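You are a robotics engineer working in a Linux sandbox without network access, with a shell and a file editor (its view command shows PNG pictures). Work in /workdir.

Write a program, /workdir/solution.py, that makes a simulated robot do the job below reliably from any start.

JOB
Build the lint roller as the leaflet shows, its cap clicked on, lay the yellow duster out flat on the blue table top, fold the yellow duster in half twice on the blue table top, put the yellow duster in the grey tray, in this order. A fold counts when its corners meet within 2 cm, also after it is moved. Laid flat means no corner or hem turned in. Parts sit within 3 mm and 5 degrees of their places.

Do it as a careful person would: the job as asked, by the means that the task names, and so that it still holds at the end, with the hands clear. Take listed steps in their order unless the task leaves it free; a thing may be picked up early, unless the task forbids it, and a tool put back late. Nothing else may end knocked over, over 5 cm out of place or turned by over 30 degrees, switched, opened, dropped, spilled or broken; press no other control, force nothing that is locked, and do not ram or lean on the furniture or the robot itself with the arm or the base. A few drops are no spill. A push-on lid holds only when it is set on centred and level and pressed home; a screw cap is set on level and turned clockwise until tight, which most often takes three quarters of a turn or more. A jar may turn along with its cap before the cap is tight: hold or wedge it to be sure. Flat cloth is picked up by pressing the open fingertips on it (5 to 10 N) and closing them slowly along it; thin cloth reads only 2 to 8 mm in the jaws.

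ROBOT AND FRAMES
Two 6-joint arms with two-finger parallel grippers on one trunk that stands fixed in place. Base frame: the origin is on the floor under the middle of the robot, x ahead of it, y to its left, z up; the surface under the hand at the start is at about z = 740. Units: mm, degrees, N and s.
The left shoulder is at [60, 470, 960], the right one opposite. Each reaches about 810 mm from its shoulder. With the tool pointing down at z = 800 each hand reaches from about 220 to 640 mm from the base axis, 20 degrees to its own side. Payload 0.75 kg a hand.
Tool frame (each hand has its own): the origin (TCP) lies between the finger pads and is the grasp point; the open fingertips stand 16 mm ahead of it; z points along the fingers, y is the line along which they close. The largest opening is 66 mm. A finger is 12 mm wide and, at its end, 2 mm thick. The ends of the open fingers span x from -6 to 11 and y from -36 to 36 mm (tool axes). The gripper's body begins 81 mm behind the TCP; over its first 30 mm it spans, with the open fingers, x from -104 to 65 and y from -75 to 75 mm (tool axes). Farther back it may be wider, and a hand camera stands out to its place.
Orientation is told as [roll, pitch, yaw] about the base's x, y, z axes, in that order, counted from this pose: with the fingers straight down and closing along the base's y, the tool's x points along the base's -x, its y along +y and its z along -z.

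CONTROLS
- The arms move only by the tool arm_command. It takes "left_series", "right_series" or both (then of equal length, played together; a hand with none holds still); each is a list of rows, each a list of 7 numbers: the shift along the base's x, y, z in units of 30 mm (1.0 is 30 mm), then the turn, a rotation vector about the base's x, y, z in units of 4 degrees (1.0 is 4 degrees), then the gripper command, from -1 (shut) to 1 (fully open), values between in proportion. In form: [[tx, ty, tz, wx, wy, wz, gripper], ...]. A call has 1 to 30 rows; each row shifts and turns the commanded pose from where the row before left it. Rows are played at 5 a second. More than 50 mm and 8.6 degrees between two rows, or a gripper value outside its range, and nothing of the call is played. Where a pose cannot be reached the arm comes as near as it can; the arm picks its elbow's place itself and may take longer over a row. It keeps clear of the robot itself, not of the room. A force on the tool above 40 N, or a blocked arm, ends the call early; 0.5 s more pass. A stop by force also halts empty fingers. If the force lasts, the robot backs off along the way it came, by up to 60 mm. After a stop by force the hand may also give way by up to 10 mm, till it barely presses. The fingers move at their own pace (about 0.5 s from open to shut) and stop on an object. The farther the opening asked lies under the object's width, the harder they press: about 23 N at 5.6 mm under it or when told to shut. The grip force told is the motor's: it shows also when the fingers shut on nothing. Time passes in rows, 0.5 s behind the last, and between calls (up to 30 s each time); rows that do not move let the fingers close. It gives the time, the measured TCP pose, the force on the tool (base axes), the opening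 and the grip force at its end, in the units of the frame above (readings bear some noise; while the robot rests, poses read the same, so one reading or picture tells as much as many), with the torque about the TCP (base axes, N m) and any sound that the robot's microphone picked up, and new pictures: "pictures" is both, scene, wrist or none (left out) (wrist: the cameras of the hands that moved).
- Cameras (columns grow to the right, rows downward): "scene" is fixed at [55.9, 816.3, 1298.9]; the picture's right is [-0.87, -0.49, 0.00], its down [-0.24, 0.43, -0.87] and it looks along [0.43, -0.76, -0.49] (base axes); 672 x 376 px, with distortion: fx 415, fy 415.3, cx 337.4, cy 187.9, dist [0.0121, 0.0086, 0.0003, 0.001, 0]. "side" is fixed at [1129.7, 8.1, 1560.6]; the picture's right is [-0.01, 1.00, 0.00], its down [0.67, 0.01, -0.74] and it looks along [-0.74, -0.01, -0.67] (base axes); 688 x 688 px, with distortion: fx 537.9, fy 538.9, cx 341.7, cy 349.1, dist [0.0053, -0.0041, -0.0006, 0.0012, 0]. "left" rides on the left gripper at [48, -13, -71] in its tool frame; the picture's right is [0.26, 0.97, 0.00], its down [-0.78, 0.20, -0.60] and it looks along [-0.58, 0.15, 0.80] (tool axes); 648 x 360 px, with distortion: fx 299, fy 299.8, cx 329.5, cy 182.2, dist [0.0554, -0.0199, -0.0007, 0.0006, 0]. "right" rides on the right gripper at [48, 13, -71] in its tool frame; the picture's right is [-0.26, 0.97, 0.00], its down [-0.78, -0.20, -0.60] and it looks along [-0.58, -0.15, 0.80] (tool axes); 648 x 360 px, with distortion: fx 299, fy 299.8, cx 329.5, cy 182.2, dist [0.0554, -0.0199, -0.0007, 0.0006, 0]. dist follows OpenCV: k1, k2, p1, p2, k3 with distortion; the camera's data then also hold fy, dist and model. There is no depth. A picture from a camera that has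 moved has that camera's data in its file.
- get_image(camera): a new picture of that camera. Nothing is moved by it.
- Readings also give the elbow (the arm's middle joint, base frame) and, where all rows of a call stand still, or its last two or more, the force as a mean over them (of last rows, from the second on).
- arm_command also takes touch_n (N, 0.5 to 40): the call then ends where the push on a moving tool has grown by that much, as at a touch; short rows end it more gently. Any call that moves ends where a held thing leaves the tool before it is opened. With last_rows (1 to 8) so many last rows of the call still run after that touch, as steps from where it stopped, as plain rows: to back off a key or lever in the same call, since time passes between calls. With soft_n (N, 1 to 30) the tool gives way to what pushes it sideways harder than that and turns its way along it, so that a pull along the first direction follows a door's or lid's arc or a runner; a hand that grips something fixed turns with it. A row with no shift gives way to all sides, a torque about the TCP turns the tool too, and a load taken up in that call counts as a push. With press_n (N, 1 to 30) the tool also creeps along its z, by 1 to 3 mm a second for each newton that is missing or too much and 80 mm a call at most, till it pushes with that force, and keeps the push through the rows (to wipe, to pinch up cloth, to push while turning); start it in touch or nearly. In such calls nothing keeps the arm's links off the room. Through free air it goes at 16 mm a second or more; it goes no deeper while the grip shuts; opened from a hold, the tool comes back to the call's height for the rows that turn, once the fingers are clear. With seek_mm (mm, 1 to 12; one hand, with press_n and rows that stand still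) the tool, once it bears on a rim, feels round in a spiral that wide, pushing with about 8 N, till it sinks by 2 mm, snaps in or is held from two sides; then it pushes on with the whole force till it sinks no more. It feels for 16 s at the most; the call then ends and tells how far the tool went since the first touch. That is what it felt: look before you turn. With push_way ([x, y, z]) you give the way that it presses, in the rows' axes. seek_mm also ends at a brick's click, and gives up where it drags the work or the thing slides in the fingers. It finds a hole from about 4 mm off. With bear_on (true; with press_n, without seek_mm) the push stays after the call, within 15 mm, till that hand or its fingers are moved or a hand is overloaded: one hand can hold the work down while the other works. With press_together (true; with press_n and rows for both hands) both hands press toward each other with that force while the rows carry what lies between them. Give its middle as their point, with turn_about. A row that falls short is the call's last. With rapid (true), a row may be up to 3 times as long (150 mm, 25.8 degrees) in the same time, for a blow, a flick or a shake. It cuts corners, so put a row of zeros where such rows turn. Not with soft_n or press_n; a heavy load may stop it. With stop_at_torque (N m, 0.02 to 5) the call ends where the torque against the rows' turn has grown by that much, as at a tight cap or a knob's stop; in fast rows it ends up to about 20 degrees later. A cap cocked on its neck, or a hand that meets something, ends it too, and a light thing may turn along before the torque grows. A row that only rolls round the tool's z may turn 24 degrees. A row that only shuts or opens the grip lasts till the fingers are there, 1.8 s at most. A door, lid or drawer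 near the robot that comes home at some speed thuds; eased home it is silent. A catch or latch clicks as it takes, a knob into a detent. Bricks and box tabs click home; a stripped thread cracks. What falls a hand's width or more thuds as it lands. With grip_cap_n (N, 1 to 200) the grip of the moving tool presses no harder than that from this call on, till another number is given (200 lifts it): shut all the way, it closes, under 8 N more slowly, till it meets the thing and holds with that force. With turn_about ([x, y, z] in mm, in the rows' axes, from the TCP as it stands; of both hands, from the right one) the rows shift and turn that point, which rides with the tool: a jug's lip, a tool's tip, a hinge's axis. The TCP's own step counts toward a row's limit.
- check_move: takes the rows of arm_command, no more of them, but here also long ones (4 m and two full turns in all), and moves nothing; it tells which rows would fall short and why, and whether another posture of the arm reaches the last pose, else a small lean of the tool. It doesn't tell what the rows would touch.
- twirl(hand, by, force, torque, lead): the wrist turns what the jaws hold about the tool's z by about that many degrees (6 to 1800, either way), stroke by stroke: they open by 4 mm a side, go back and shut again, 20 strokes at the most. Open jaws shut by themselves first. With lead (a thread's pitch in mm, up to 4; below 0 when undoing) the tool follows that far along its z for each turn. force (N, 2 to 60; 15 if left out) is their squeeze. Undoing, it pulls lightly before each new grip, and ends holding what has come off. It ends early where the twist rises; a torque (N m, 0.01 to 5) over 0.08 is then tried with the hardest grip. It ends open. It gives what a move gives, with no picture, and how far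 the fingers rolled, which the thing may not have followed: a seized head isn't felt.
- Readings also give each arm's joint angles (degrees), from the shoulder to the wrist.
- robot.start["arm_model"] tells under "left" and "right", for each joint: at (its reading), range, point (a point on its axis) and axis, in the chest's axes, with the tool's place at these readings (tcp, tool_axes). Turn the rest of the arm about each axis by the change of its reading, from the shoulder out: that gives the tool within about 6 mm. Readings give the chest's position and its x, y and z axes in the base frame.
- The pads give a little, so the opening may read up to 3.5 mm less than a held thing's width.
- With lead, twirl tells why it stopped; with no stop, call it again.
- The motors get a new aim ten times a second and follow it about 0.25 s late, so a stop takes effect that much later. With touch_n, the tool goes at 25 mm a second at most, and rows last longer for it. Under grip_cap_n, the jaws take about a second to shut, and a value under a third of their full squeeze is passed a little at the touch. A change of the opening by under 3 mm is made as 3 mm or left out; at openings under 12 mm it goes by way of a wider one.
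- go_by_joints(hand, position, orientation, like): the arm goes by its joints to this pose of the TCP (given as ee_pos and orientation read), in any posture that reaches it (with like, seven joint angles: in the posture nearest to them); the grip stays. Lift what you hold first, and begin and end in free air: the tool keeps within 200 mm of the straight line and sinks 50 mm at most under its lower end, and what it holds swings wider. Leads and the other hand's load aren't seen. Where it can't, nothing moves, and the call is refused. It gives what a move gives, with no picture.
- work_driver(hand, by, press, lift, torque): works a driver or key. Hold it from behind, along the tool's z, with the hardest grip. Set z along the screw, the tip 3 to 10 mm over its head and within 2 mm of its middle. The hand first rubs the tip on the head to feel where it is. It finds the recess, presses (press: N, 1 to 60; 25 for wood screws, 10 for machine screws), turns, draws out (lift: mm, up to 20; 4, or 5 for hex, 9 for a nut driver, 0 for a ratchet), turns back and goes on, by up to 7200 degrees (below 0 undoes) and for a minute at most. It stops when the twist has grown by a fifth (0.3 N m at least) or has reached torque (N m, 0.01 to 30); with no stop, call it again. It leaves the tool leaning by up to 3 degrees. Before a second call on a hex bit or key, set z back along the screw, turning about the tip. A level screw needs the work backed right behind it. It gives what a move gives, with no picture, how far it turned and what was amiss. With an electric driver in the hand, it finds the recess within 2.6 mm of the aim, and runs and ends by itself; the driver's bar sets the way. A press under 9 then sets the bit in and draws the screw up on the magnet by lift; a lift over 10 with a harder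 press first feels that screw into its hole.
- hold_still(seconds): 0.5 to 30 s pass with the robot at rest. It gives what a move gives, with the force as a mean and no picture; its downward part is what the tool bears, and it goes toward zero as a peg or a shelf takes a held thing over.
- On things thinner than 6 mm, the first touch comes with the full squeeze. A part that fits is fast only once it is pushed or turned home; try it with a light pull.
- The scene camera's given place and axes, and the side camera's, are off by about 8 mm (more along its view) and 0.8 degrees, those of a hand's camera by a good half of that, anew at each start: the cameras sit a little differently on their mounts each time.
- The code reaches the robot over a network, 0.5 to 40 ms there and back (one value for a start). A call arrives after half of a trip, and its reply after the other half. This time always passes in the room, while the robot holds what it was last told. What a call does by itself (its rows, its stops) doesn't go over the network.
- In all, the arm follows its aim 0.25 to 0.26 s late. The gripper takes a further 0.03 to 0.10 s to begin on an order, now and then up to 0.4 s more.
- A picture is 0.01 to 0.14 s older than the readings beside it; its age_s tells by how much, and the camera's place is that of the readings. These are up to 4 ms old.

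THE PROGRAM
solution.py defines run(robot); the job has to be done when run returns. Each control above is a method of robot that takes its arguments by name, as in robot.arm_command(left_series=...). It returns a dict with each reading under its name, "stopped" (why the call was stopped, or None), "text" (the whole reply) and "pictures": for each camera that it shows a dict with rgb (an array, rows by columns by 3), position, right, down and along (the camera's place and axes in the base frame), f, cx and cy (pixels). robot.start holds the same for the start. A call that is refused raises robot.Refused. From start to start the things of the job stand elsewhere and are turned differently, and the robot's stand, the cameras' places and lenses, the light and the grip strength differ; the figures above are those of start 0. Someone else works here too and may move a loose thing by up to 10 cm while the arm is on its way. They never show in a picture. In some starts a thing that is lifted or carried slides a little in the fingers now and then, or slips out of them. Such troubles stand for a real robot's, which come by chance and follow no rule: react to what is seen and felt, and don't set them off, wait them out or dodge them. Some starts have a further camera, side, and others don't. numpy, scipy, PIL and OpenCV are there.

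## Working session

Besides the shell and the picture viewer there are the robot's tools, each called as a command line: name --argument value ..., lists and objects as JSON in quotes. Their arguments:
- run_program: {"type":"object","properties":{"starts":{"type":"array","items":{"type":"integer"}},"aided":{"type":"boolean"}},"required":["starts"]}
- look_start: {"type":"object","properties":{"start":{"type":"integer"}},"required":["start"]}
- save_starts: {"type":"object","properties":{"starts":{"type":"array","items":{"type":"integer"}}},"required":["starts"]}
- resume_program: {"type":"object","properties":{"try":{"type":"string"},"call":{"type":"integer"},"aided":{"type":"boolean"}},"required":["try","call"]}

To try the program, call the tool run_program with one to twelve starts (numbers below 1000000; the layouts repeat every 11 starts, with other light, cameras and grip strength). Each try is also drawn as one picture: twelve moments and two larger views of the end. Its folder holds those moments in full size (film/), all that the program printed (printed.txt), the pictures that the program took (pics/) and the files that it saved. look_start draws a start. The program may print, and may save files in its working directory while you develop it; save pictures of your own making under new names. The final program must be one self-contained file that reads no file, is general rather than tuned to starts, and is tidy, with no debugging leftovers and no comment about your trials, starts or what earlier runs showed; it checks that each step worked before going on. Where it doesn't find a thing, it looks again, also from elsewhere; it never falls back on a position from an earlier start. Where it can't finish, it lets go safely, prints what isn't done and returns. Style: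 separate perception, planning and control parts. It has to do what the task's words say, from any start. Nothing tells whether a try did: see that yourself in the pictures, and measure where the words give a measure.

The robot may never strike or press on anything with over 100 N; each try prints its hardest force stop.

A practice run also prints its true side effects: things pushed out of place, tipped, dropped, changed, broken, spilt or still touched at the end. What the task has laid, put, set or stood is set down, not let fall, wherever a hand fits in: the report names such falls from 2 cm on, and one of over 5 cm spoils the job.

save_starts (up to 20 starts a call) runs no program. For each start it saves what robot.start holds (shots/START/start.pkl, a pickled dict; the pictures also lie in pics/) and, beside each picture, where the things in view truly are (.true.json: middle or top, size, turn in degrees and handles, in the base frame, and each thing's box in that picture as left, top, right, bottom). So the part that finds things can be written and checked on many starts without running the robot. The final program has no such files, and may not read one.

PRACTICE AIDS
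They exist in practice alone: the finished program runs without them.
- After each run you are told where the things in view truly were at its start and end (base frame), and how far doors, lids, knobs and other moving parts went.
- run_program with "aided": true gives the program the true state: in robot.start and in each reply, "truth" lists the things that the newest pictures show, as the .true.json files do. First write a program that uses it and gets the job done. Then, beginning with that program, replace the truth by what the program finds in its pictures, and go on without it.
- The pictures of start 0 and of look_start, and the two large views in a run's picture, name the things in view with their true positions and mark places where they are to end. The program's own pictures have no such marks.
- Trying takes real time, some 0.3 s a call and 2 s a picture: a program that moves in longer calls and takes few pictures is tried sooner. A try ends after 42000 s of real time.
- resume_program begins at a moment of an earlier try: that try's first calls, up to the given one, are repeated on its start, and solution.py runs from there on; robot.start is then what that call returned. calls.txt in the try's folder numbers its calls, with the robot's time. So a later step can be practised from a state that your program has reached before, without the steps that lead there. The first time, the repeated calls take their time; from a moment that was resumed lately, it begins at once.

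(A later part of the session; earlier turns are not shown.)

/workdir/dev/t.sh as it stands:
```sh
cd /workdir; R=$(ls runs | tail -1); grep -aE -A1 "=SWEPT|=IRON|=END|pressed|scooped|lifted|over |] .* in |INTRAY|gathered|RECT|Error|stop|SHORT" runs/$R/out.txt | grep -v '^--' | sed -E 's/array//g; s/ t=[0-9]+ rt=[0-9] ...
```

run_program --starts '[112,113,114,115,116,117,118,119,120,121,122,123]' --aided true

```text
start 112: the program ran to its end; ended at 1428 s after 1043 calls; force stops 0; side effects: none; picture: runs/123_start112/film.png
truly, at the start (base frame, mm): roller drum middle [417.0, 47.0, 784.0], turned 107.0 degrees; bearing ring middle [592.0, 145.0, 746.0], turned -58.0 degrees; fresh lint roll middle [532.0, 341.0, 790.0], turned 6.0 degrees; roller cover middle [389.0, 171.0, 802.0], turned 59.0 degrees; roller end cap middle [491.0, 131.0, 749.0], turned -148.0 degrees; yellow duster middle [489.0, -119.0, 763.0], its own corners [[559.0, -13.0, 761.0], [481.0, -103.0, 741.0], [383.0, -135.0, 741.0], [559.0, -143.0, 760.0]], 20% lying open; blue table top top [610.0, -45.0, 740.0], turned -90.0 degrees; tray top [440.0, -390.0, 744.0], turned -90.0 degrees; lint roller handle middle [540.0, 225.0, 849.0], turned -90.0 degrees
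truly, at the end (base frame, mm): roller cover middle [540.0, 224.0, 903.0], turned 119.0 degrees; yellow duster middle [443.0, -162.0, 754.0], its own corners [[498.0, -49.0, 753.0], [492.0, -62.0, 741.0], [426.0, -298.0, 769.0], [491.0, -45.0, 752.0]], 23% lying open; blue table top top [610.0, -45.0, 740.0], turned -90.0 degrees; tray top [440.0, -390.0, 744.0], turned -90.0 degrees; grey tray middle [440.0, -390.0, 755.0], turned -90.0 degrees; lint roller handle middle [540.0, 225.0, 849.0], turned -87.0 degrees

start 113: the program ran to its end; ended at 1507 s after 1079 calls; force stops 0; side effects: none; picture: runs/123_start113/film.png
truly, at the start (base frame, mm): roller drum middle [322.0, 169.0, 784.0], turned -48.0 degrees; bearing ring middle [306.0, 338.0, 746.0], turned -147.0 degrees; fresh lint roll middle [402.0, 222.0, 790.0], turned 15.0 degrees; roller cover middle [610.0, 371.0, 802.0], turned -35.0 degrees; roller end cap middle [212.0, 192.0, 749.0], turned 137.0 degrees; yellow duster middle [517.0, -117.0, 762.0], its own corners [[605.0, -31.0, 768.0], [506.0, -91.0, 741.0], [398.0, -151.0, 741.0], [585.0, -128.0, 768.0]], 20% lying open; blue table top top [560.0, -45.0, 740.0], turned -90.0 degrees; tray top [390.0, -390.0, 744.0], turned -90.0 degrees; lint roller handle middle [490.0, 225.0, 849.0], turned -90.0 degrees; grey tray middle [390.0, -390.0, 755.0], turned -90.0 degrees; leaflet middle [764.0, 308.0, 873.0], turned -91.0 degrees
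truly, at the end (base frame, mm): roller cover middle [490.0, 223.0, 903.0], turned -4.0 degrees; yellow duster middle [369.0, -397.0, 748.0], its own corners [[451.0, -301.0, 752.0], [442.0, -327.0, 762.0], [436.0, -324.0, 751.0], [448.0, -299.0, 752.0]], 27% lying open; blue table top top [560.0, -45.0, 740.0], turned -90.0 degrees; tray top [390.0, -390.0, 744.0], turned -90.0 degrees; grey tray middle [390.0, -390.0, 755.0], turned -90.0 degrees; lint roller handle middle [490.0, 225.0, 849.0], turned -90.0 degrees

start 114: the program ran to its end; ended at 1232 s after 877 calls; force stops 0; side effects: none; picture: runs/123_start114/film.png
truly, at the start (base frame, mm): roller drum middle [251.0, 101.0, 784.0], turned -35.0 degrees; bearing ring middle [523.0, 111.0, 746.0], turned -113.0 degrees; fresh lint roll middle [421.0, 366.0, 790.0], turned -69.0 degrees; roller cover middle [262.0, 370.0, 802.0], turned 33.0 degrees; roller end cap middle [434.0, 210.0, 749.0], turned 3.0 degrees; yellow duster middle [494.0, -39.0, 763.0], its own corners [[543.0, 60.0, 745.0], [477.0, -35.0, 741.0], [392.0, -90.0, 742.0], [566.0, -65.0, 742.0]], 18% lying open; blue table top top [560.0, 5.0, 740.0], turned -90.0 degrees; tray top [390.0, -340.0, 744.0], turned -90.0 degrees; lint roller handle middle [490.0, 275.0, 849.0], turned -90.0 degrees; leaflet middle [713.0, 274.0, 873.0], turned -107.0 degrees; grey tray middle [390.0, -340.0, 755.0], turned -90.0 degrees
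truly, at the end (base frame, mm): roller cover middle [490.0, 273.0, 903.0], turned 132.0 degrees; yellow duster middle [371.0, -345.0, 753.0], its own corners [[427.0, -270.0, 767.0], [414.0, -269.0, 789.0], [420.0, -269.0, 786.0], [442.0, -271.0, 757.0]], 23% lying open; blue table top top [560.0, 5.0, 740.0], turned -90.0 degrees; tray top [381.0, -383.0, 744.0], turned -92.0 degrees; grey tray middle [381.0, -383.0, 755.0], turned -92.0 degrees; lint roller handle middle [490.0, 275.0, 849.0], turned -91.0 degrees

start 115: the program ran to its end; ended at 1250 s after 810 calls; force stops 0; side effects: none; picture: runs/123_start115/film.png
truly, at the start (base frame, mm): roller drum middle [413.0, 390.0, 784.0], turned 163.0 degrees; bearing ring middle [302.0, 156.0, 746.0], turned 130.0 degrees; fresh lint roll middle [336.0, 308.0, 790.0], turned -88.0 degrees; roller cover middle [456.0, 469.0, 802.0], turned -41.0 degrees; roller end cap middle [225.0, 356.0, 749.0], turned 158.0 degrees; yellow duster middle [383.0, -14.0, 761.0], its own corners [[452.0, 73.0, 748.0], [373.0, -22.0, 741.0], [281.0, -45.0, 742.0], [448.0, -35.0, 749.0]], 18% lying open; blue table top top [510.0, 5.0, 740.0], turned -90.0 degrees; tray top [340.0, -340.0, 744.0], turned -90.0 degrees; lint roller handle middle [440.0, 275.0, 849.0], turned -90.0 degrees; grey tray middle [340.0, -340.0, 755.0], turned -90.0 degrees
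truly, at the end (base frame, mm): roller cover middle [441.0, 274.0, 903.0], turned 15.0 degrees; yellow duster middle [342.0, -50.0, 755.0], its own corners [[402.0, 73.0, 749.0], [323.0, -7.0, 741.0], [282.0, -120.0, 742.0], [406.0, -195.0, 741.0]], 29% lying open; blue table top top [510.0, 5.0, 740.0], turned -90.0 degrees; tray top [340.0, -340.0, 744.0], turned -90.0 degrees; lint roller handle middle [440.0, 275.0, 849.0], turned -88.0 degrees; grey tray middle [340.0, -340.0, 755.0], turned -90.0 degrees; leaflet middle [637.0, 366.0, 873.0], turned -99.0 degrees

start 116: the program ran to its end; ended at 1518 s after 1057 calls; force stops 0; side effects: none; picture: runs/123_start116/film.png
truly, at the start (base frame, mm): roller drum middle [305.0, 225.0, 784.0], turned -10.0 degrees; bearing ring middle [315.0, 154.0, 746.0], turned 12.0 degrees; fresh lint roll middle [294.0, 307.0, 790.0], turned 143.0 degrees; roller cover middle [383.0, 344.0, 802.0], turned 117.0 degrees; roller end cap middle [458.0, 109.0, 749.0], turned -11.0 degrees; yellow duster middle [422.0, -101.0, 760.0], its own corners [[473.0, -1.0, 754.0], [415.0, -100.0, 741.0], [336.0, -178.0, 741.0], [451.0, -89.0, 790.0]], 18% lying open; blue table top top [510.0, -45.0, 740.0], turned -90.0 degrees; tray top [340.0, -390.0, 744.0], turned -90.0 degrees; lint roller handle middle [440.0, 225.0, 849.0], turned -90.0 degrees; leaflet middle [651.0, 322.0, 873.0], turned -74.0 degrees
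truly, at the end (base frame, mm): roller cover middle [439.0, 223.0, 903.0], turned -173.0 degrees; yellow duster middle [365.0, -87.0, 745.0], its own corners [[320.0, 79.0, 751.0], [343.0, -247.0, 760.0], [463.0, -263.0, 741.0], [467.0, 88.0, 741.0]], 50% lying open; blue table top top [510.0, -45.0, 740.0], turned -90.0 degrees; tray top [340.0, -390.0, 744.0], turned -90.0 degrees; grey tray middle [340.0, -390.0, 755.0], turned -90.0 degrees; lint roller handle middle [440.0, 225.0, 849.0], turned -90.0 degrees

start 117: the program ran to its end; ended at 1446 s after 1061 calls; force stops 0; side effects: none; picture: runs/123_start117/film.png
truly, at the start (base frame, mm): roller drum middle [394.0, 209.0, 784.0], turned 146.0 degrees; bearing ring middle [357.0, 27.0, 746.0], turned -159.0 degrees; fresh lint roll middle [316.0, 329.0, 790.0], turned -138.0 degrees; roller cover middle [491.0, 236.0, 802.0], turned -123.0 degrees; roller end cap middle [293.0, 104.0, 749.0], turned -70.0 degrees; yellow duster middle [516.0, -216.0, 761.0], its own corners [[553.0, -104.0, 762.0], [509.0, -210.0, 741.0], [432.0, -316.0, 741.0], [584.0, -200.0, 750.0]], 18% lying open; blue table top top [560.0, -145.0, 740.0], turned -90.0 degrees; tray top [390.0, -490.0, 744.0], turned -90.0 degrees; lint roller handle middle [490.0, 125.0, 849.0], turned -90.0 degrees; grey tray middle [390.0, -490.0, 755.0], turned -90.0 degrees
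truly, at the end (base frame, mm): roller cover middle [491.0, 126.0, 903.0], turned -112.0 degrees; yellow duster middle [375.0, -502.0, 749.0], its own corners [[462.0, -433.0, 762.0], [467.0, -424.0, 750.0], [466.0, -416.0, 748.0], [449.0, -436.0, 766.0]], 26% lying open; blue table top top [560.0, -145.0, 740.0], turned -90.0 degrees; tray top [390.0, -490.0, 744.0], turned -90.0 degrees; grey tray middle [390.0, -490.0, 755.0], turned -90.0 degrees; model drawer unit middle [330.0, 730.0, 769.0], turned -90.0 degrees

start 118: the program ran to its end; ended at 1832 s after 1303 calls; force stops 1, the hardest at 42 N; side effects: none; picture: runs/123_start118/film.png
truly, at the start (base frame, mm): roller drum middle [483.0, 105.0, 784.0], turned 107.0 degrees; bearing ring middle [421.0, 382.0, 746.0], turned 118.0 degrees; fresh lint roll middle [259.0, 358.0, 790.0], turned 22.0 degrees; roller cover middle [397.0, 261.0, 802.0], turned -131.0 degrees; roller end cap middle [393.0, 124.0, 749.0], turned -100.0 degrees; yellow duster middle [448.0, -138.0, 758.0], its own corners [[474.0, -24.0, 763.0], [438.0, -124.0, 741.0], [386.0, -263.0, 741.0], [515.0, -126.0, 773.0]], 18% lying open; blue table top top [560.0, -95.0, 740.0], turned -90.0 degrees; tray top [390.0, -440.0, 744.0], turned -90.0 degrees; lint roller handle middle [490.0, 175.0, 849.0], turned -90.0 degrees; grey tray middle [390.0, -440.0, 755.0], turned -90.0 degrees
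truly, at the end (base frame, mm): roller cover middle [489.0, 174.0, 903.0], turned -54.0 degrees; yellow duster middle [332.0, -469.0, 751.0], its own corners [[389.0, -384.0, 761.0], [380.0, -417.0, 757.0], [387.0, -351.0, 749.0], [372.0, -368.0, 747.0]], 25% lying open; blue table top top [560.0, -95.0, 740.0], turned -90.0 degrees; tray top [369.0, -461.0, 744.0], turned -90.0 degrees; grey tray middle [369.0, -461.0, 755.0], turned -90.0 degrees; lint roller handle middle [490.0, 175.0, 849.0], turned -91.0 degrees

start 119: the program ran to its end; ended at 1844 s after 1267 calls; force stops 0; side effects: none; picture: runs/123_start119/film.png
truly, at the start (base frame, mm): roller drum middle [344.0, 177.0, 784.0], turned -156.0 degrees; bearing ring middle [303.0, 370.0, 746.0], turned -155.0 degrees; fresh lint roll middle [278.0, -59.0, 790.0], turned -131.0 degrees; roller cover middle [270.0, 251.0, 802.0], turned 89.0 degrees; roller end cap middle [424.0, 366.0, 749.0], turned 128.0 degrees; yellow duster middle [507.0, -85.0, 758.0], its own corners [[542.0, 35.0, 759.0], [503.0, -64.0, 741.0], [428.0, -197.0, 741.0], [565.0, -73.0, 797.0]], 20% lying open; blue table top top [560.0, -95.0, 740.0], turned -90.0 degrees; tray top [390.0, -440.0, 744.0], turned -90.0 degrees; lint roller handle middle [490.0, 175.0, 849.0], turned -90.0 degrees; leaflet middle [710.0, 187.0, 873.0], turned -89.0 degrees
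truly, at the end (base frame, mm): roller cover middle [490.0, 178.0, 903.0], turned 144.0 degrees; yellow duster middle [389.0, -404.0, 751.0], its own corners [[455.0, -320.0, 774.0], [438.0, -326.0, 792.0], [434.0, -310.0, 790.0], [420.0, -337.0, 765.0]], 26% lying open; blue table top top [560.0, -95.0, 740.0], turned -90.0 degrees; tray top [390.0, -440.0, 744.0], turned -90.0 degrees; grey tray middle [390.0, -440.0, 755.0], turned -90.0 degrees; lint roller handle middle [490.0, 175.0, 849.0], turned -90.0 degrees

start 120: the program ran to its end; ended at 1422 s after 1039 calls; force stops 0; side effects: none; picture: runs/123_start120/film.png
truly, at the start (base frame, mm): roller drum middle [400.0, 141.0, 784.0], turned -29.0 degrees; bearing ring middle [391.0, 42.0, 746.0], turned 112.0 degrees; fresh lint roll middle [481.0, 116.0, 790.0], turned 69.0 degrees; roller cover middle [302.0, 302.0, 802.0], turned -10.0 degrees; roller end cap middle [328.0, 136.0, 749.0], turned -124.0 degrees; yellow duster middle [462.0, -98.0, 761.0], its own corners [[515.0, 9.0, 756.0], [451.0, -92.0, 741.0], [358.0, -149.0, 741.0], [531.0, -105.0, 769.0]], 19% lying open; blue table top top [560.0, -45.0, 740.0], turned -90.0 degrees; tray top [390.0, -390.0, 744.0], turned -90.0 degrees; lint roller handle middle [490.0, 225.0, 849.0], turned -90.0 degrees; grey tray middle [390.0, -390.0, 755.0], turned -90.0 degrees
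truly, at the end (base frame, mm): roller cover middle [489.0, 223.0, 903.0], turned 91.0 degrees; yellow duster middle [367.0, -387.0, 749.0], its own corners [[443.0, -301.0, 756.0], [433.0, -285.0, 755.0], [432.0, -276.0, 745.0], [420.0, -309.0, 759.0]], 27% lying open; blue table top top [560.0, -45.0, 740.0], turned -90.0 degrees; tray top [390.0, -390.0, 744.0], turned -90.0 degrees; grey tray middle [390.0, -390.0, 755.0], turned -90.0 degrees; lint roller handle middle [490.0, 225.0, 849.0], turned -90.0 degrees

start 121: the program ran to its end; ended at 1421 s after 1024 calls; force stops 0; side effects: none; picture: runs/123_start121/film.png
truly, at the start (base frame, mm): roller drum middle [359.0, 143.0, 784.0], turned 127.0 degrees; bearing ring middle [235.0, 122.0, 746.0], turned 3.0 degrees; fresh lint roll middle [333.0, 284.0, 790.0], turned -126.0 degrees; roller cover middle [460.0, 396.0, 802.0], turned -13.0 degrees; roller end cap middle [259.0, 361.0, 749.0], turned 2.0 degrees; yellow duster middle [444.0, -84.0, 762.0], its own corners [[485.0, 10.0, 771.0], [437.0, -81.0, 741.0], [375.0, -159.0, 743.0], [514.0, -83.0, 759.0]], 18% lying open; blue table top top [560.0, -45.0, 740.0], turned -90.0 degrees; tray top [390.0, -390.0, 744.0], turned -90.0 degrees; lint roller handle middle [490.0, 225.0, 849.0], turned -90.0 degrees; grey tray middle [390.0, -390.0, 755.0], turned -90.0 degrees
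truly, at the end (base frame, mm): roller cover middle [490.0, 224.0, 903.0], turned 53.0 degrees; yellow duster middle [385.0, -369.0, 754.0], its own corners [[449.0, -295.0, 775.0], [436.0, -301.0, 783.0], [427.0, -283.0, 787.0], [434.0, -305.0, 760.0]], 23% lying open; blue table top top [560.0, -45.0, 740.0], turned -90.0 degrees; tray top [373.0, -408.0, 744.0], turned -90.0 degrees; grey tray middle [373.0, -408.0, 755.0], turned -90.0 degrees; lint roller handle middle [490.0, 225.0, 849.0], turned -92.0 degrees

start 122: the program ran to its end; ended at 777 s after 664 calls; force stops 0; side effects: none; picture: runs/123_start122/film.png
truly, at the start (base frame, mm): roller drum middle [360.0, 122.0, 784.0], turned -81.0 degrees; bearing ring middle [511.0, 365.0, 746.0], turned 53.0 degrees; fresh lint roll middle [301.0, 260.0, 790.0], turned 88.0 degrees; roller cover middle [377.0, 196.0, 802.0], turned 178.0 degrees; roller end cap middle [418.0, 327.0, 749.0], turned 86.0 degrees; yellow duster middle [536.0, -24.0, 763.0], its own corners [[595.0, 71.0, 746.0], [526.0, -4.0, 741.0], [431.0, -62.0, 741.0], [600.0, -45.0, 761.0]], 18% lying open; blue table top top [610.0, 5.0, 740.0], turned -90.0 degrees; tray top [440.0, -340.0, 744.0], turned -90.0 degrees; lint roller handle middle [540.0, 275.0, 849.0], turned -90.0 degrees; leaflet middle [752.0, 322.0, 873.0], turned -79.0 degrees; grey tray middle [440.0, -340.0, 755.0], turned -90.0 degrees
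truly, at the end (base frame, mm): roller drum middle [540.0, 275.0, 897.0], turned -124.0 degrees; bearing ring middle [540.0, 275.0, 847.0], turned 101.0 degrees; fresh lint roll middle [539.0, 275.0, 891.0], turned 174.0 degrees; roller cover middle [375.0, 199.0, 767.0], turned 173.0 degrees; roller end cap middle [540.0, 275.0, 951.0], turned 144.0 degrees; yellow duster middle [536.0, -24.0, 763.0], its own corners [[595.0, 71.0, 746.0], [526.0, -4.0, 741.0], [431.0, -62.0, 741.0], [600.0, -45.0, 761.0]], 18% lying open; blue table top top [610.0, 5.0, 740.0], turned -90.0 degrees; tray top [440.0, -340.0, 744.0], turned -90.0 degrees; grey tray middle [440.0, -340.0, 755.0], turned -90.0 degrees; lint roller handle middle [540.0, 275.0, 849.0], turned -90.0 degrees

start 123: the program ran to its end; ended at 1196 s after 828 calls; force stops 0; side effects: none; picture: runs/123_start123/film.png
truly, at the start (base frame, mm): roller drum middle [417.0, 47.0, 784.0], turned 107.0 degrees; bearing ring middle [592.0, 145.0, 746.0], turned -58.0 degrees; fresh lint roll middle [532.0, 341.0, 790.0], turned 6.0 degrees; roller cover middle [389.0, 171.0, 802.0], turned 59.0 degrees; roller end cap middle [491.0, 131.0, 749.0], turned -148.0 degrees; yellow duster middle [489.0, -119.0, 763.0], its own corners [[559.0, -13.0, 761.0], [481.0, -103.0, 741.0], [383.0, -135.0, 741.0], [559.0, -143.0, 760.0]], 20% lying open; blue table top top [610.0, -45.0, 740.0], turned -90.0 degrees; tray top [440.0, -390.0, 744.0], turned -90.0 degrees; lint roller handle middle [540.0, 225.0, 849.0], turned -90.0 degrees; grey tray middle [440.0, -390.0, 755.0], turned -90.0 degrees
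truly, at the end (base frame, mm): roller cover middle [538.0, 225.0, 903.0], turned 115.0 degrees; yellow duster middle [400.0, -48.0, 747.0], its own corners [[407.0, 131.0, 741.0], [371.0, 108.0, 759.0], [399.0, -227.0, 749.0], [410.0, -219.0, 741.0]], 28% lying open; blue table top top [610.0, -45.0, 740.0], turned -90.0 degrees; tray top [440.0, -390.0, 744.0], turned -90.0 degrees; grey tray middle [440.0, -390.0, 755.0], turned -90.0 degrees; lint roller handle middle [540.0, 225.0, 849.0], turned -90.0 degrees
```

```bash
cd /workdir; python3 dev/seq.py '123_*'; for d in runs/123_*; do if grep -aq "=A" $d/out.txt; then echo == $d; sed -n '/=FOLD2/,$p' $d/out.txt | grep -aE -A1 "=FOLD2|=SWEPT|=END|pressed|scooped|opened|] .* in |INTRAY|Setback|level|stop:" | grep -v '^--' | sed -E 's/array//g; s/ t=[0-9]+ rt=[0-9]+//; s/\[\[.*\]\] open/ open/' | cut -c1-150 | head -22; fi; done
```

```text
123_start112 t328 t282 H350 r30 l28 F(352 351 352 357|12|7) H344 t333 H346 r16 l20 F(356 354 350 354|4|7) r23 l24 ml3.1 mr1.6 =S G4,11 =I G1,11 =I G2,11 
    =FOLD1@1026/2825 G2,11 r26 l25 ml-5.2 mr1.7 =S G12,14 =I G11,11 =I G8,8,9 
    =FOLD2@1238/3815 G8,8,9 =w3.7 G9,9,9 =S G25,26 
    =END@1343/4430 G25,26 =w3.7 G47,48 =S G14,17 
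    =END@1406/4833 G14,17 |  t=1425 rt=4850
123_start113 t361 t268 H352 r33 l31 F(318 349 328 358|10|13) H340 t326 H351 r26 l- F(349 356 355 351|7|4) r29 l30 ml17.3 mr-0.5 ml? mr-0.5 =S G4,17 =I G3,16 =I G4,14 
    =FOLD1@1152/3233 G4,14 r30 l25 ml-3.3 mr6.1 ml-1.3 mr13.8 ml-8.7 mr? =S G19,23 =I G14,14 =I G13,13 
    =FOLD2@1406/4491 G13,13 =w2.3 G12,13 =S G28,29 |  t=1505 rt=4909
123_start114 t375 t268 H343 r30 l32 F(356 354 342 351|7|7) r35 l32 ml-4.5 mr-2.2 =S G15,22 =I G6,13 =I G3,13 
    =FOLD1@888/2322 G3,13 r39 l18 ml7.9 mr-5.0 ml2.4 mr-2.3 =S G15,22 =I G13,18 =I G13,15 
    =FOLD2@1129/3346 G13,15 =w2.9 G14,15 =S G22,28 |  t=1230 rt=3855
123_start115 t341 t202 H169 <the duster's hem doesn't lie open.>
    t357 t269 H197 <the duster's hem doesn't lie open.>
    t316 t211 H141 <the duster's hem doesn't lie open.>
    t282 t158 <if time.time()-SPY[0].t0>LIMIT: raise Failure('dev time limit')>
    <<run_path>.Failure: dev time limit> |  t=1236 rt=4707
123_start116 t375 t295 H354 r31 l37 F(331 354 322 350|10|12) H352 t330 H348 r- l20 F(350 359 352 347|14|7) H352 t333 H354 r38 l- F(324 352 322 350|17|16) H356 t330 H348 r38 l25 F(347 356 346 351|10|6) r28 l21 ml11.7 mr-4.6 ml-30.0 mr-0.4 ml13.9 mr1.6 <the duster's edges don't meet.>
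    <if time.time()-SPY[0].t0>LIMIT: raise Failure('dev time limit')>
    <<run_path>.Failure: dev time limit> |  t=1518 rt=4889
123_start117 t375 t305 H353 r32 l23 F(356 357 332 352|5|4) H352 t336 H351 r25 l17 F(355 358 345 351|5|6) r28 l21 ml-6.2 mr-3.1 ml-4.4 mr1.4 =S G1,9 =I G0,6 =I G1,4 
    =FOLD1@1089/3015 G1,4 r23 l21 ml-8.4 mr-2.4 ml-3.4 mr0.6 =S G25,26 =I G15,16 =I G15,15 
    =FOLD2@1327/4227 G15,15 =w3.3 G14,16 =S G22,26 
    =END@1437/4760 G22,26 |  t=1444 rt=4768
123_start118 t373 t315 H270 <the duster's hem doesn't lie open.>
    t348 t294 H343 r31 l29 F(319 357 323 353|12|12) H348 t333 H355 r25 l29 F(351 356 354 355|8|5) r27 l26 ml22.1 mr-3.4 ml? mr-0.5 =S G4,10 =I G4,18 =I G4,31 
    =FOLD1@1322/4279 G4,31 r26 l26 ml-6.5 mr-1.3 =S G31,35 =I G31,35 =I G26,31 
    =FOLD2@1538/4964 G26,31 =w2.1 G24,28 =S G22,22 
    =END@1653/5416 G22,22 =w3.2 G23,29 =S G43,51 
    =END@1727/5764 G43,51 =w3.2 G45,57 =S G50,66 |  t=1830 rt=6185
123_start119 t339 t198 H144 <the duster's hem doesn't lie open.>
    t351 t256 H259 <the duster's hem doesn't lie open.>
    t371 t270 H348 r21 l33 F(349 350 353 356|25|12) H358 t320 H348 r- l24 F(344 353 352 354|10|7) r30 l26 ml0.5 mr-5.7 ml0.7 mr0.6 =S G3,5 =I G2,4 =I G2,3 
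    =FOLD1@1505/4999 G2,3 r29 l24 ml-9.0 mr-2.1 ml-1.9 mr1.6 =S G15,23 =I G,9,16 =I G10,16 
    =FOLD2@1738/5673 G10,16 =w2.0 G14,20 =S G30,39 
    =END@1839/6035 G30,39 |  t=1842 rt=6037
123_start120 t372 t297 H356 r21 l15 F(353 355 347 352|38|26) H358 t337 H349 r29 l26 F(352 357 344 349|6|8) r29 l27 ml0.4 mr-6.8 ml-0.4 mr0.6 =S G4,13 =I G2,10 =I G2,9 
    =FOLD1@1104/3092 G2,9 r28 l27 ml1.7 mr0.6 =S G24,26 =I G11,11 =I G11,13 
    =FOLD2@1319/4190 G11,13 =w2.5 G11,13 =S G27,35 
    =END@1417/4622 G27,35 |  t=1420 rt=4624
123_start121 t368 t297 H344 r28 l27 F(322 356 321 345|5|4) H346 t334 H348 r26 l28 F(352 356 349 350|8|6) r29 l29 ml-1.0 mr-6.3 ml0.9 mr-0.5 =S G11,19 =I G7,12 =I G7,12 
    =FOLD1@1096/3007 G7,12 r29 l24 ml-2.6 mr-2.5 =S G11,13 =I G5,6,9 =I G,7,11 
    =FOLD2@1314/4023 G,7,11 =w2.1 G,9,11 =S G23,25 |  t=1419 rt=4497
123_start122 <raise Failure("can't find the " + " and the ".join(sorted(missing)) + " standing on the table")>
    <<run_path>.Failure: can't find the cover standing on the table> |  t=682 rt=1052
123_start123 t315 t367 t310 H257 <the duster's hem doesn't lie open.>
    t358 t213 H281 t266 H326 t304 H336 t325 <if time.time()-SPY[0].t0>LIMIT: raise Failure('dev time limit')>
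    <<run_path>.Failure: dev time limit> |  t=1177 rt=4346
== runs/123_start112
[903] =FOLD2  open 0.26 top 763.0 
[903] GAPS [3. 4. 7. 8. 8. 9.] rel [[4, -2, 4], [-1, 4, -3], [1, 2, -4], [-5, -4, 3]]
[940] level right 1.3:-64 0.5:-34 -0.2:-14
[942] pressed [ 498.8 -178.2  746.8] 0.0  open 0.26 top 762.0 
[942] GAPS [2. 2. 4. 6. 6. 8.] rel [[3, 2, 5], [-1, 2, -3], [1, 1, -4], [-3, -4, 3]]
  [943] main/do_job/transports/put_in_tray/take_packet/gather/play stop: stopped in row 11 (right hand): the held thing left the tool; the commanded p
[944]   gathered [3.7] [([ 498.6, -179.1,  747.5])]
[950] scooped 3.7 [ 501.  -178.9  761.9]  open 0.23 top 780.0 
[950] GAPS [1. 4. 4. 9. 9. 9.] rel [[4, 0, 4], [0, 2, -3], [0, 2, -4], [-4, -6, 3]]
[954] in [ 394.  -424.5  773.5]  open 0.24 top 791.0 
[954] GAPS [ 7.  8.  9. 26. 31. 33.] rel [[3, -10, 4], [2, -4, -2], [-1, 22, -4], [-5, -8, 2]]
[961] opened 28.9 [ 392.8 -429.   749.8]  open 0.25 top 772.0 
[961] GAPS [ 6.  7.  8. 25. 28. 31.] rel [[3, -10, 6], [2, -4, -4], [-2, 21, -4], [-4, -7, 2]]
[963] level right 2.3:-31 1.2:-7
[966] opened 54.7 [ 383.4 -438.8  750. ]  open 0.24 top 769.0 
[966] GAPS [ 4.  5.  7. 21. 25. 25.] rel [[6, -6, 5], [0, -8, -3], [-4, 17, -4], [-2, -4, 3]]
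[972] =SWEPT  open 0.25 top 770.0 
[972] GAPS [ 4.  5.  8. 21. 25. 26.] rel [[6, -6, 5], [0, -8, -3], [-4, 18, -4], [-2, -4, 3]]
[977] INTRAY [[-103.0, -93.0], [60.0, -99.0], [60.0, 90.0], [-120.0, 73.0]]
[978] =END  open 0.25 top 770.0 
[978] GAPS [ 4.  5.  8. 21. 25. 26.] rel [[6, -6, 5], [0, -8, -3], [-4, 18, -4], [-2, -4, 3]]
[993] level right 1.2:-75 0.4:-30 -0.4:-11
== runs/123_start113
[1002] =FOLD2  open 0.27 top 760.0 
[1002] GAPS [ 3.  4.  9.  9. 13. 13.] rel [[7, -2, -4], [-5, 3, 10], [-6, 0, 1], [3, -1, -6]]
[1041] level right 1.7:-52 0.8:-29 -0.0:13
[1043] pressed [ 446.6 -183.9  742.9] 0.0  open 0.27 top 759.0 
[1043] GAPS [ 3.  4.  8.  9. 12. 13.] rel [[7, 2, -4], [-5, 0, 10], [-5, -4, 1], [3, 2, -6]]
[1051] scooped 2.3 [ 444.7 -184.3  749. ]  open 0.24 top 768.0 
[1051] GAPS [ 4.  4.  8.  9. 12. 13.] rel [[7, 2, -4], [-5, 0, 10], [-5, -4, 0], [3, 1, -6]]
[1055] in [ 335.8 -431.1  764. ]  open 0.26 top 782.0 
[1055] GAPS [ 3. 13. 27. 27. 30. 32.] rel [[9, 12, 5], [-1, -14, 1], [-14, -10, -11], [6, 12, 5]]
[1062] opened 29.2 [ 333.9 -437.3  746.9]  open 0.27 top 767.0 
[1062] GAPS [ 4.  6. 29. 30. 31. 32.] rel [[7, 13, -3], [-3, -16, 8], [-8, -12, -3], [4, 15, -2]]
[1064] level right 1.8:-30 1.1:-9
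[1067] opened 54.8 [ 324.2 -446.9  747.1]  open 0.26 top 772.0 
[1067] GAPS [ 4.  8. 27. 28. 28. 29.] rel [[6, 12, -3], [-2, -15, 8], [-8, -11, -3], [4, 14, -2]]
[1073] =SWEPT  open 0.27 top 772.0 
[1073] GAPS [ 4.  7. 27. 28. 28. 29.] rel [[7, 12, -2], [-2, -14, 8], [-8, -11, -3], [4, 14, -2]]
    raise Setback("the duster doesn't lie as it should")
<run_path>.Setback: the duster doesn't lie as it should
== runs/123_start114
[802] =FOLD2  open 0.27 top 761.0 
[802] GAPS [ 4.  9. 10. 12. 13. 15.] rel [[0, 8, 6], [-4, 0, -2], [-2, -4, -1], [8, -5, -3]]
[840] level right 1.3:-61 0.8:-31 -0.0:-14
[842] pressed [ 458.2 -133.5  744.8] 0.0  open 0.27 top 761.0 
[842] GAPS [ 4.  9. 10. 13. 13. 16.] rel [[-6, 6, 5], [-3, -3, -2], [1, -5, -1], [9, 1, -3]]
[850] scooped 2.9 [ 457.4 -136.3  751.4]  open 0.24 top 773.0 
[850] GAPS [ 4.  7.  8. 10. 14. 15.] rel [[-4, -5, 6], [-4, 3, -2], [0, 1, -2], [10, 0, -2]]
[854] in [ 353.1 -375.9  764.5]  open 0.22 top 789.0 
[854] GAPS [ 9. 17. 42. 44. 50. 51.] rel [[3, -25, 11], [-14, 23, -22], [-6, 18, 11], [18, -16, 1]]
[861] opened 28.6 [ 351.4 -381.6  749.7]  open 0.23 top 805.0 
[861] GAPS [20. 25. 27. 28. 50. 52.] rel [[0, -21, -2], [-12, 30, -5], [-6, 3, 19], [17, -11, -12]]
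[862] level right 2.4:-1
[865] opened 54.3 [ 343.6 -391.2  750.1]  open 0.22 top 792.0 
[865] GAPS [ 6.  6. 12. 15. 21. 27.] rel [[1, 0, -8], [-11, 1, 14], [-5, 0, 12], [16, -1, -18]]
[871] =SWEPT  open 0.23 top 789.0 
[871] GAPS [ 6.  7. 13. 15. 22. 28.] rel [[1, 0, -8], [-12, 1, 14], [-6, 1, 11], [16, -1, -18]]
    raise Setback("the duster doesn't lie as it should")
<run_path>.Setback: the duster doesn't lie as it should
== runs/123_start117
[975] =FOLD2  open 0.26 top 762.0 
[975] GAPS [ 2.  5.  7. 13. 15. 15.] rel [[3, -3, 5], [4, 2, -7], [3, 4, -8], [-10, -3, 10]]
[1016] level right 1.1:-53 0.3:-17 -0.7:21 -0.0:-26 -0.2:9
[1018] pressed [ 454.9 -282.2  744.5] 0.0  open 0.26 top 762.0 
[1018] GAPS [ 2.  4.  6. 13. 15. 15.] rel [[4, 1, 5], [1, 4, -7], [-1, 5, -9], [-3, -10, 10]]
[1026] scooped 3.3 [ 453.2 -282.   753.2]  open 0.24 top 774.0 
[1026] GAPS [ 3.  4.  7. 12. 14. 16.] rel [[4, 0, 5], [2, 4, -6], [0, 6, -8], [-4, -9, 10]]
[1030] in [ 348.2 -523.6  763.6]  open 0.25 top 784.0 
[1030] GAPS [ 9. 13. 14. 22. 26. 31.] rel [[-1, -7, 6], [8, 4, -6], [7, 13, -8], [-13, -11, 8]]
[1037] opened 28.3 [ 348.1 -530.3  748.3]  open 0.26 top 770.0 
[1037] GAPS [ 8. 12. 13. 20. 24. 29.] rel [[0, -7, 6], [6, 4, -6], [6, 12, -8], [-12, -10, 10]]
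[1038] level right 1.6:-15
[1041] opened 54.1 [ 338.3 -541.4  748.6]  open 0.25 top 774.0 
[1041] GAPS [ 8. 10. 13. 17. 22. 26.] rel [[1, -6, 5], [6, 3, -6], [5, 11, -8], [-12, -9, 10]]
[1047] =SWEPT  open 0.26 top 775.0 
[1047] GAPS [ 8. 10. 13. 17. 22. 26.] rel [[1, -6, 6], [6, 3, -6], [5, 11, -8], [-12, -9, 10]]
[1052] INTRAY [[-105.0, -88.0], [63.0, -120.0], [78.0, 76.0], [-98.0, 76.0]]
[1053] =END  open 0.26 top 775.0 
[1053] GAPS [ 8. 10. 13. 17. 22. 26.] rel [[1, -6, 6], [6, 3, -6], [5, 11, -8], [-12, -9, 10]]
    raise Setback("the duster doesn't lie as it should")
<run_path>.Setback: the duster doesn't lie as it should
== runs/123_start118
[1078] =FOLD2  open 0.26 top 765.0 
[1078] GAPS [ 4.  6. 11. 23. 26. 31.] rel [[5, 10, 2], [-1, -20, 5], [-3, 3, -4], [0, 6, -2]]
[1119] level right 1.9:-51 1.0:-38 0.2:-12
[1121] pressed [ 449.7 -226.   744.9] 0.0  open 0.27 top 765.0 
[1121] GAPS [ 4.  5.  9. 23. 26. 30.] rel [[-1, 10, 2], [9, -18, 4], [-4, 2, -4], [-3, 6, -2]]
[1129] scooped 2.1 [ 446.7 -229.3  752.2]  open 0.25 top 769.0 
[1129] GAPS [ 5.  6. 10. 20. 24. 28.] rel [[-1, 10, 2], [8, -16, 3], [-4, 0, -4], [-4, 5, -2]]
[1133] in [ 343.8 -472.3  764.2]  open 0.25 top 795.0 
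[1133] GAPS [ 5. 12. 17. 23. 25. 25.] rel [[10, 2, -6], [-2, -18, -27], [-6, 8, 16], [-2, 8, 18]]
[1141] opened 30.4 [ 338.1 -480.3  748.3]  open 0.25 top 794.0 
[1141] GAPS [ 4. 12. 16. 24. 25. 26.] rel [[10, 3, -6], [-2, -18, -26], [-6, 8, 16], [-2, 7, 18]]
[1148] level right 0.9:24 1.5:21 2.4:25 3.3:28 3.9:23 4.7:26 5.4:14
[1151] opened 55.4 [ 332.5 -489.3  748.4]  open 0.25 top 800.0 
[1151] GAPS [ 4. 13. 17. 18. 21. 22.] rel [[10, 0, -5], [-2, -14, -30], [-6, 8, 16], [-2, 7, 19]]
[1157] =SWEPT  open 0.25 top 800.0 
[1157] GAPS [ 4. 14. 17. 18. 22. 22.] rel [[10, 0, -5], [-2, -14, -30], [-6, 8, 16], [-2, 8, 19]]
[1162] INTRAY [[-70.0, -77.0], [117.0, -47.0], [50.0, 123.0], [-124.0, 85.0]]
[1163] =END  open 0.25 top 800.0 
[1163] GAPS [ 4. 14. 17. 18. 22. 22.] rel [[10, 0, -5], [-2, -14, -30], [-6, 8, 16], [-2, 8, 19]]
  [1175] main/do_job/transports/out_by_stack/take_packet/touch_down/settle/move/move_all/play stop: stopped in row 1 (right hand): the force on the to
[1186] level right 2.6:32 3.2:28 4.2:33 5.1:30 5.9:27 6.7:32 7.4:33 8.1:39
[1188] pressed [ 422.6 -353.8  768.5] 0.0  open 0.25 top 790.0 
== runs/123_start119
[1189] =FOLD2  open 0.26 top 766.0 
[1189] GAPS [ 3.  7.  8.  9. 10. 16.] rel [[8, 2, -2], [0, -2, -4], [0, 0, -6], [-8, 0, 12]]
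[1226] level right 1.1:-66 0.1:-10
[1228] pressed [ 437.8 -231.7  744.2] 0.0  open 0.26 top 765.0 
[1228] GAPS [ 2.  6.  7.  9.  9. 15.] rel [[4, 8, -2], [2, -2, -4], [0, 0, -6], [-4, -6, 12]]
[1236] scooped 2.0 [ 436.2 -233.1  751.6]  open 0.24 top 770.0 
[1236] GAPS [ 3.  6.  6. 13. 14. 20.] rel [[4, 7, -2], [3, 1, -4], [0, 2, -8], [-6, -10, 12]]
[1240] in [ 343.7 -476.6  765.4]  open 0.25 top 794.0 
[1240] GAPS [17. 18. 21. 24. 31. 38.] rel [[18, 3, -5], [2, -3, 12], [-3, 14, 10], [-16, -14, -16]]
[1247] opened 30.0 [ 338.2 -484.6  748. ]  open 0.25 top 793.0 
[1247] GAPS [18. 18. 21. 25. 31. 39.] rel [[18, 3, -6], [2, -3, 12], [-4, 14, 10], [-16, -14, -16]]
[1249] level right 1.4:21 2.0:13
[1252] opened 56.3 [ 330.4 -494.   746.6]  open 0.25 top 793.0 
[1252] GAPS [17. 18. 21. 23. 30. 39.] rel [[18, 4, -6], [1, -4, 12], [-3, 14, 10], [-17, -14, -16]]
[1258] =SWEPT  open 0.26 top 792.0 
[1258] GAPS [16. 18. 21. 23. 30. 39.] rel [[18, 3, -6], [1, -3, 12], [-3, 13, 10], [-17, -14, -15]]
[1263] INTRAY [[-45.0, -63.0], [131.0, -30.0], [56.0, 149.0], [-123.0, 89.0]]
[1264] =END  open 0.26 top 792.0 
[1264] GAPS [16. 18. 21. 23. 30. 39.] rel [[18, 3, -6], [1, -3, 12], [-3, 13, 10], [-17, -14, -15]]
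    raise Setback("the duster doesn't lie within the tray")
<run_path>.Setback: the duster doesn't lie within the tray
== runs/123_start120
[962] =FOLD2  open 0.26 top 758.0 
[962] GAPS [ 2.  3.  5.  9. 11. 13.] rel [[3, -2, 3], [2, -4, -2], [2, 0, -9], [-6, 6, 8]]
[998] level right 1.0:-42 0.5:-7
[1000] pressed [ 464.1 -170.5  747.2] 0.0  open 0.26 top 758.0 
[1000] GAPS [ 2.  3.  5.  9. 11. 12.] rel [[3, 0, 3], [4, -2, -2], [1, 2, -9], [-8, 0, 7]]
[1008] scooped 2.5 [ 464.4 -172.9  751.3]  open 0.24 top 762.0 
[1008] GAPS [ 3.  4.  6. 11. 11. 13.] rel [[4, 2, 3], [4, -1, -1], [0, 4, -9], [-8, -4, 7]]
[1012] in [ 357.  -416.7  768. ]  open 0.26 top 777.0 
[1012] GAPS [10. 10. 18. 18. 23. 27.] rel [[12, -2, -6], [2, 0, 5], [-1, 10, 9], [-14, -9, -7]]
[1019] opened 28.6 [ 356.6 -423.5  751.1]  open 0.26 top 769.0 
[1019] GAPS [ 9. 11. 19. 22. 26. 27.] rel [[11, -4, -5], [3, 3, 4], [0, 12, 5], [-14, -11, -4]]
[1021] level right 2.1:-18 1.1:10
[1024] opened 54.7 [ 347.3 -431.9  751.4]  open 0.26 top 772.0 
[1024] GAPS [ 9. 19. 24. 27. 27. 35.] rel [[11, -8, 2], [1, 8, 1], [0, 17, -8], [-12, -16, 5]]
[1030] =SWEPT  open 0.27 top 771.0 
[1030] GAPS [ 9. 19. 24. 27. 27. 35.] rel [[11, -8, 2], [1, 8, 1], [0, 17, -9], [-12, -16, 5]]
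[1035] INTRAY [[-93.0, -95.0], [83.0, -76.0], [44.0, 116.0], [-127.0, 73.0]]
[1036] =END  open 0.27 top 771.0 
[1036] GAPS [ 9. 19. 24. 27. 27. 35.] rel [[11, -8, 2], [1, 8, 1], [0, 17, -9], [-12, -16, 5]]
    raise Setback("the duster doesn't lie within the tray")
<run_path>.Setback: the duster doesn't lie within the tray
== runs/123_start121
[945] =FOLD2  open 0.26 top 757.0 
[945] GAPS [ 2.  4.  5.  6.  7. 11.] rel [[5, 0, 2], [1, -1, -2], [-1, 0, -8], [-6, 1, 8]]
[983] level right 1.2:-65 0.2:-35 -0.3:-24 -1.3:-1
[985] pressed [ 445.  -179.6  745.8] 0.0  open 0.26 top 757.0 
[985] GAPS [ 3.  4.  4.  6.  7. 10.] rel [[3, 4, 2], [2, 0, -2], [-1, 0, -8], [-5, -2, 8]]
[993] scooped 2.1 [ 445.6 -178.6  752. ]  open 0.24 top 773.0 
[993] GAPS [ 2.  3.  4.  6.  9. 11.] rel [[4, 2, 2], [2, 0, -2], [0, 0, -8], [-6, -4, 8]]
[997] in [ 345.1 -427.3  762.3]  open 0.23 top 784.0 
[997] GAPS [14. 14. 16. 19. 26. 29.] rel [[12, 2, 2], [-2, 0, 7], [-12, 12, 8], [1, -14, -16]]
[1004] opened 29.6 [ 341.6 -433.9  748.3]  open 0.23 top 781.0 
[1004] GAPS [11. 13. 17. 20. 22. 28.] rel [[10, 1, 1], [0, 2, 6], [-8, 12, 7], [-2, -15, -15]]
[1009] level right 1.4:26 2.2:18 3.3:23 4.0:22 4.8:13
[1012] opened 54.8 [ 336.5 -441.5  748.2]  open 0.23 top 787.0 
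[1012] GAPS [ 4. 15. 18. 19. 22. 25.] rel [[13, 1, -1], [-1, -5, 7], [-10, 12, 11], [-2, -9, -16]]
[1018] =SWEPT  open 0.23 top 787.0 
[1018] GAPS [ 4. 14. 18. 20. 23. 25.] rel [[12, 1, -1], [0, -5, 7], [-10, 13, 11], [-2, -9, -16]]
    raise Setback("the duster doesn't lie as it should")
<run_path>.Setback: the duster doesn't lie as it should
```

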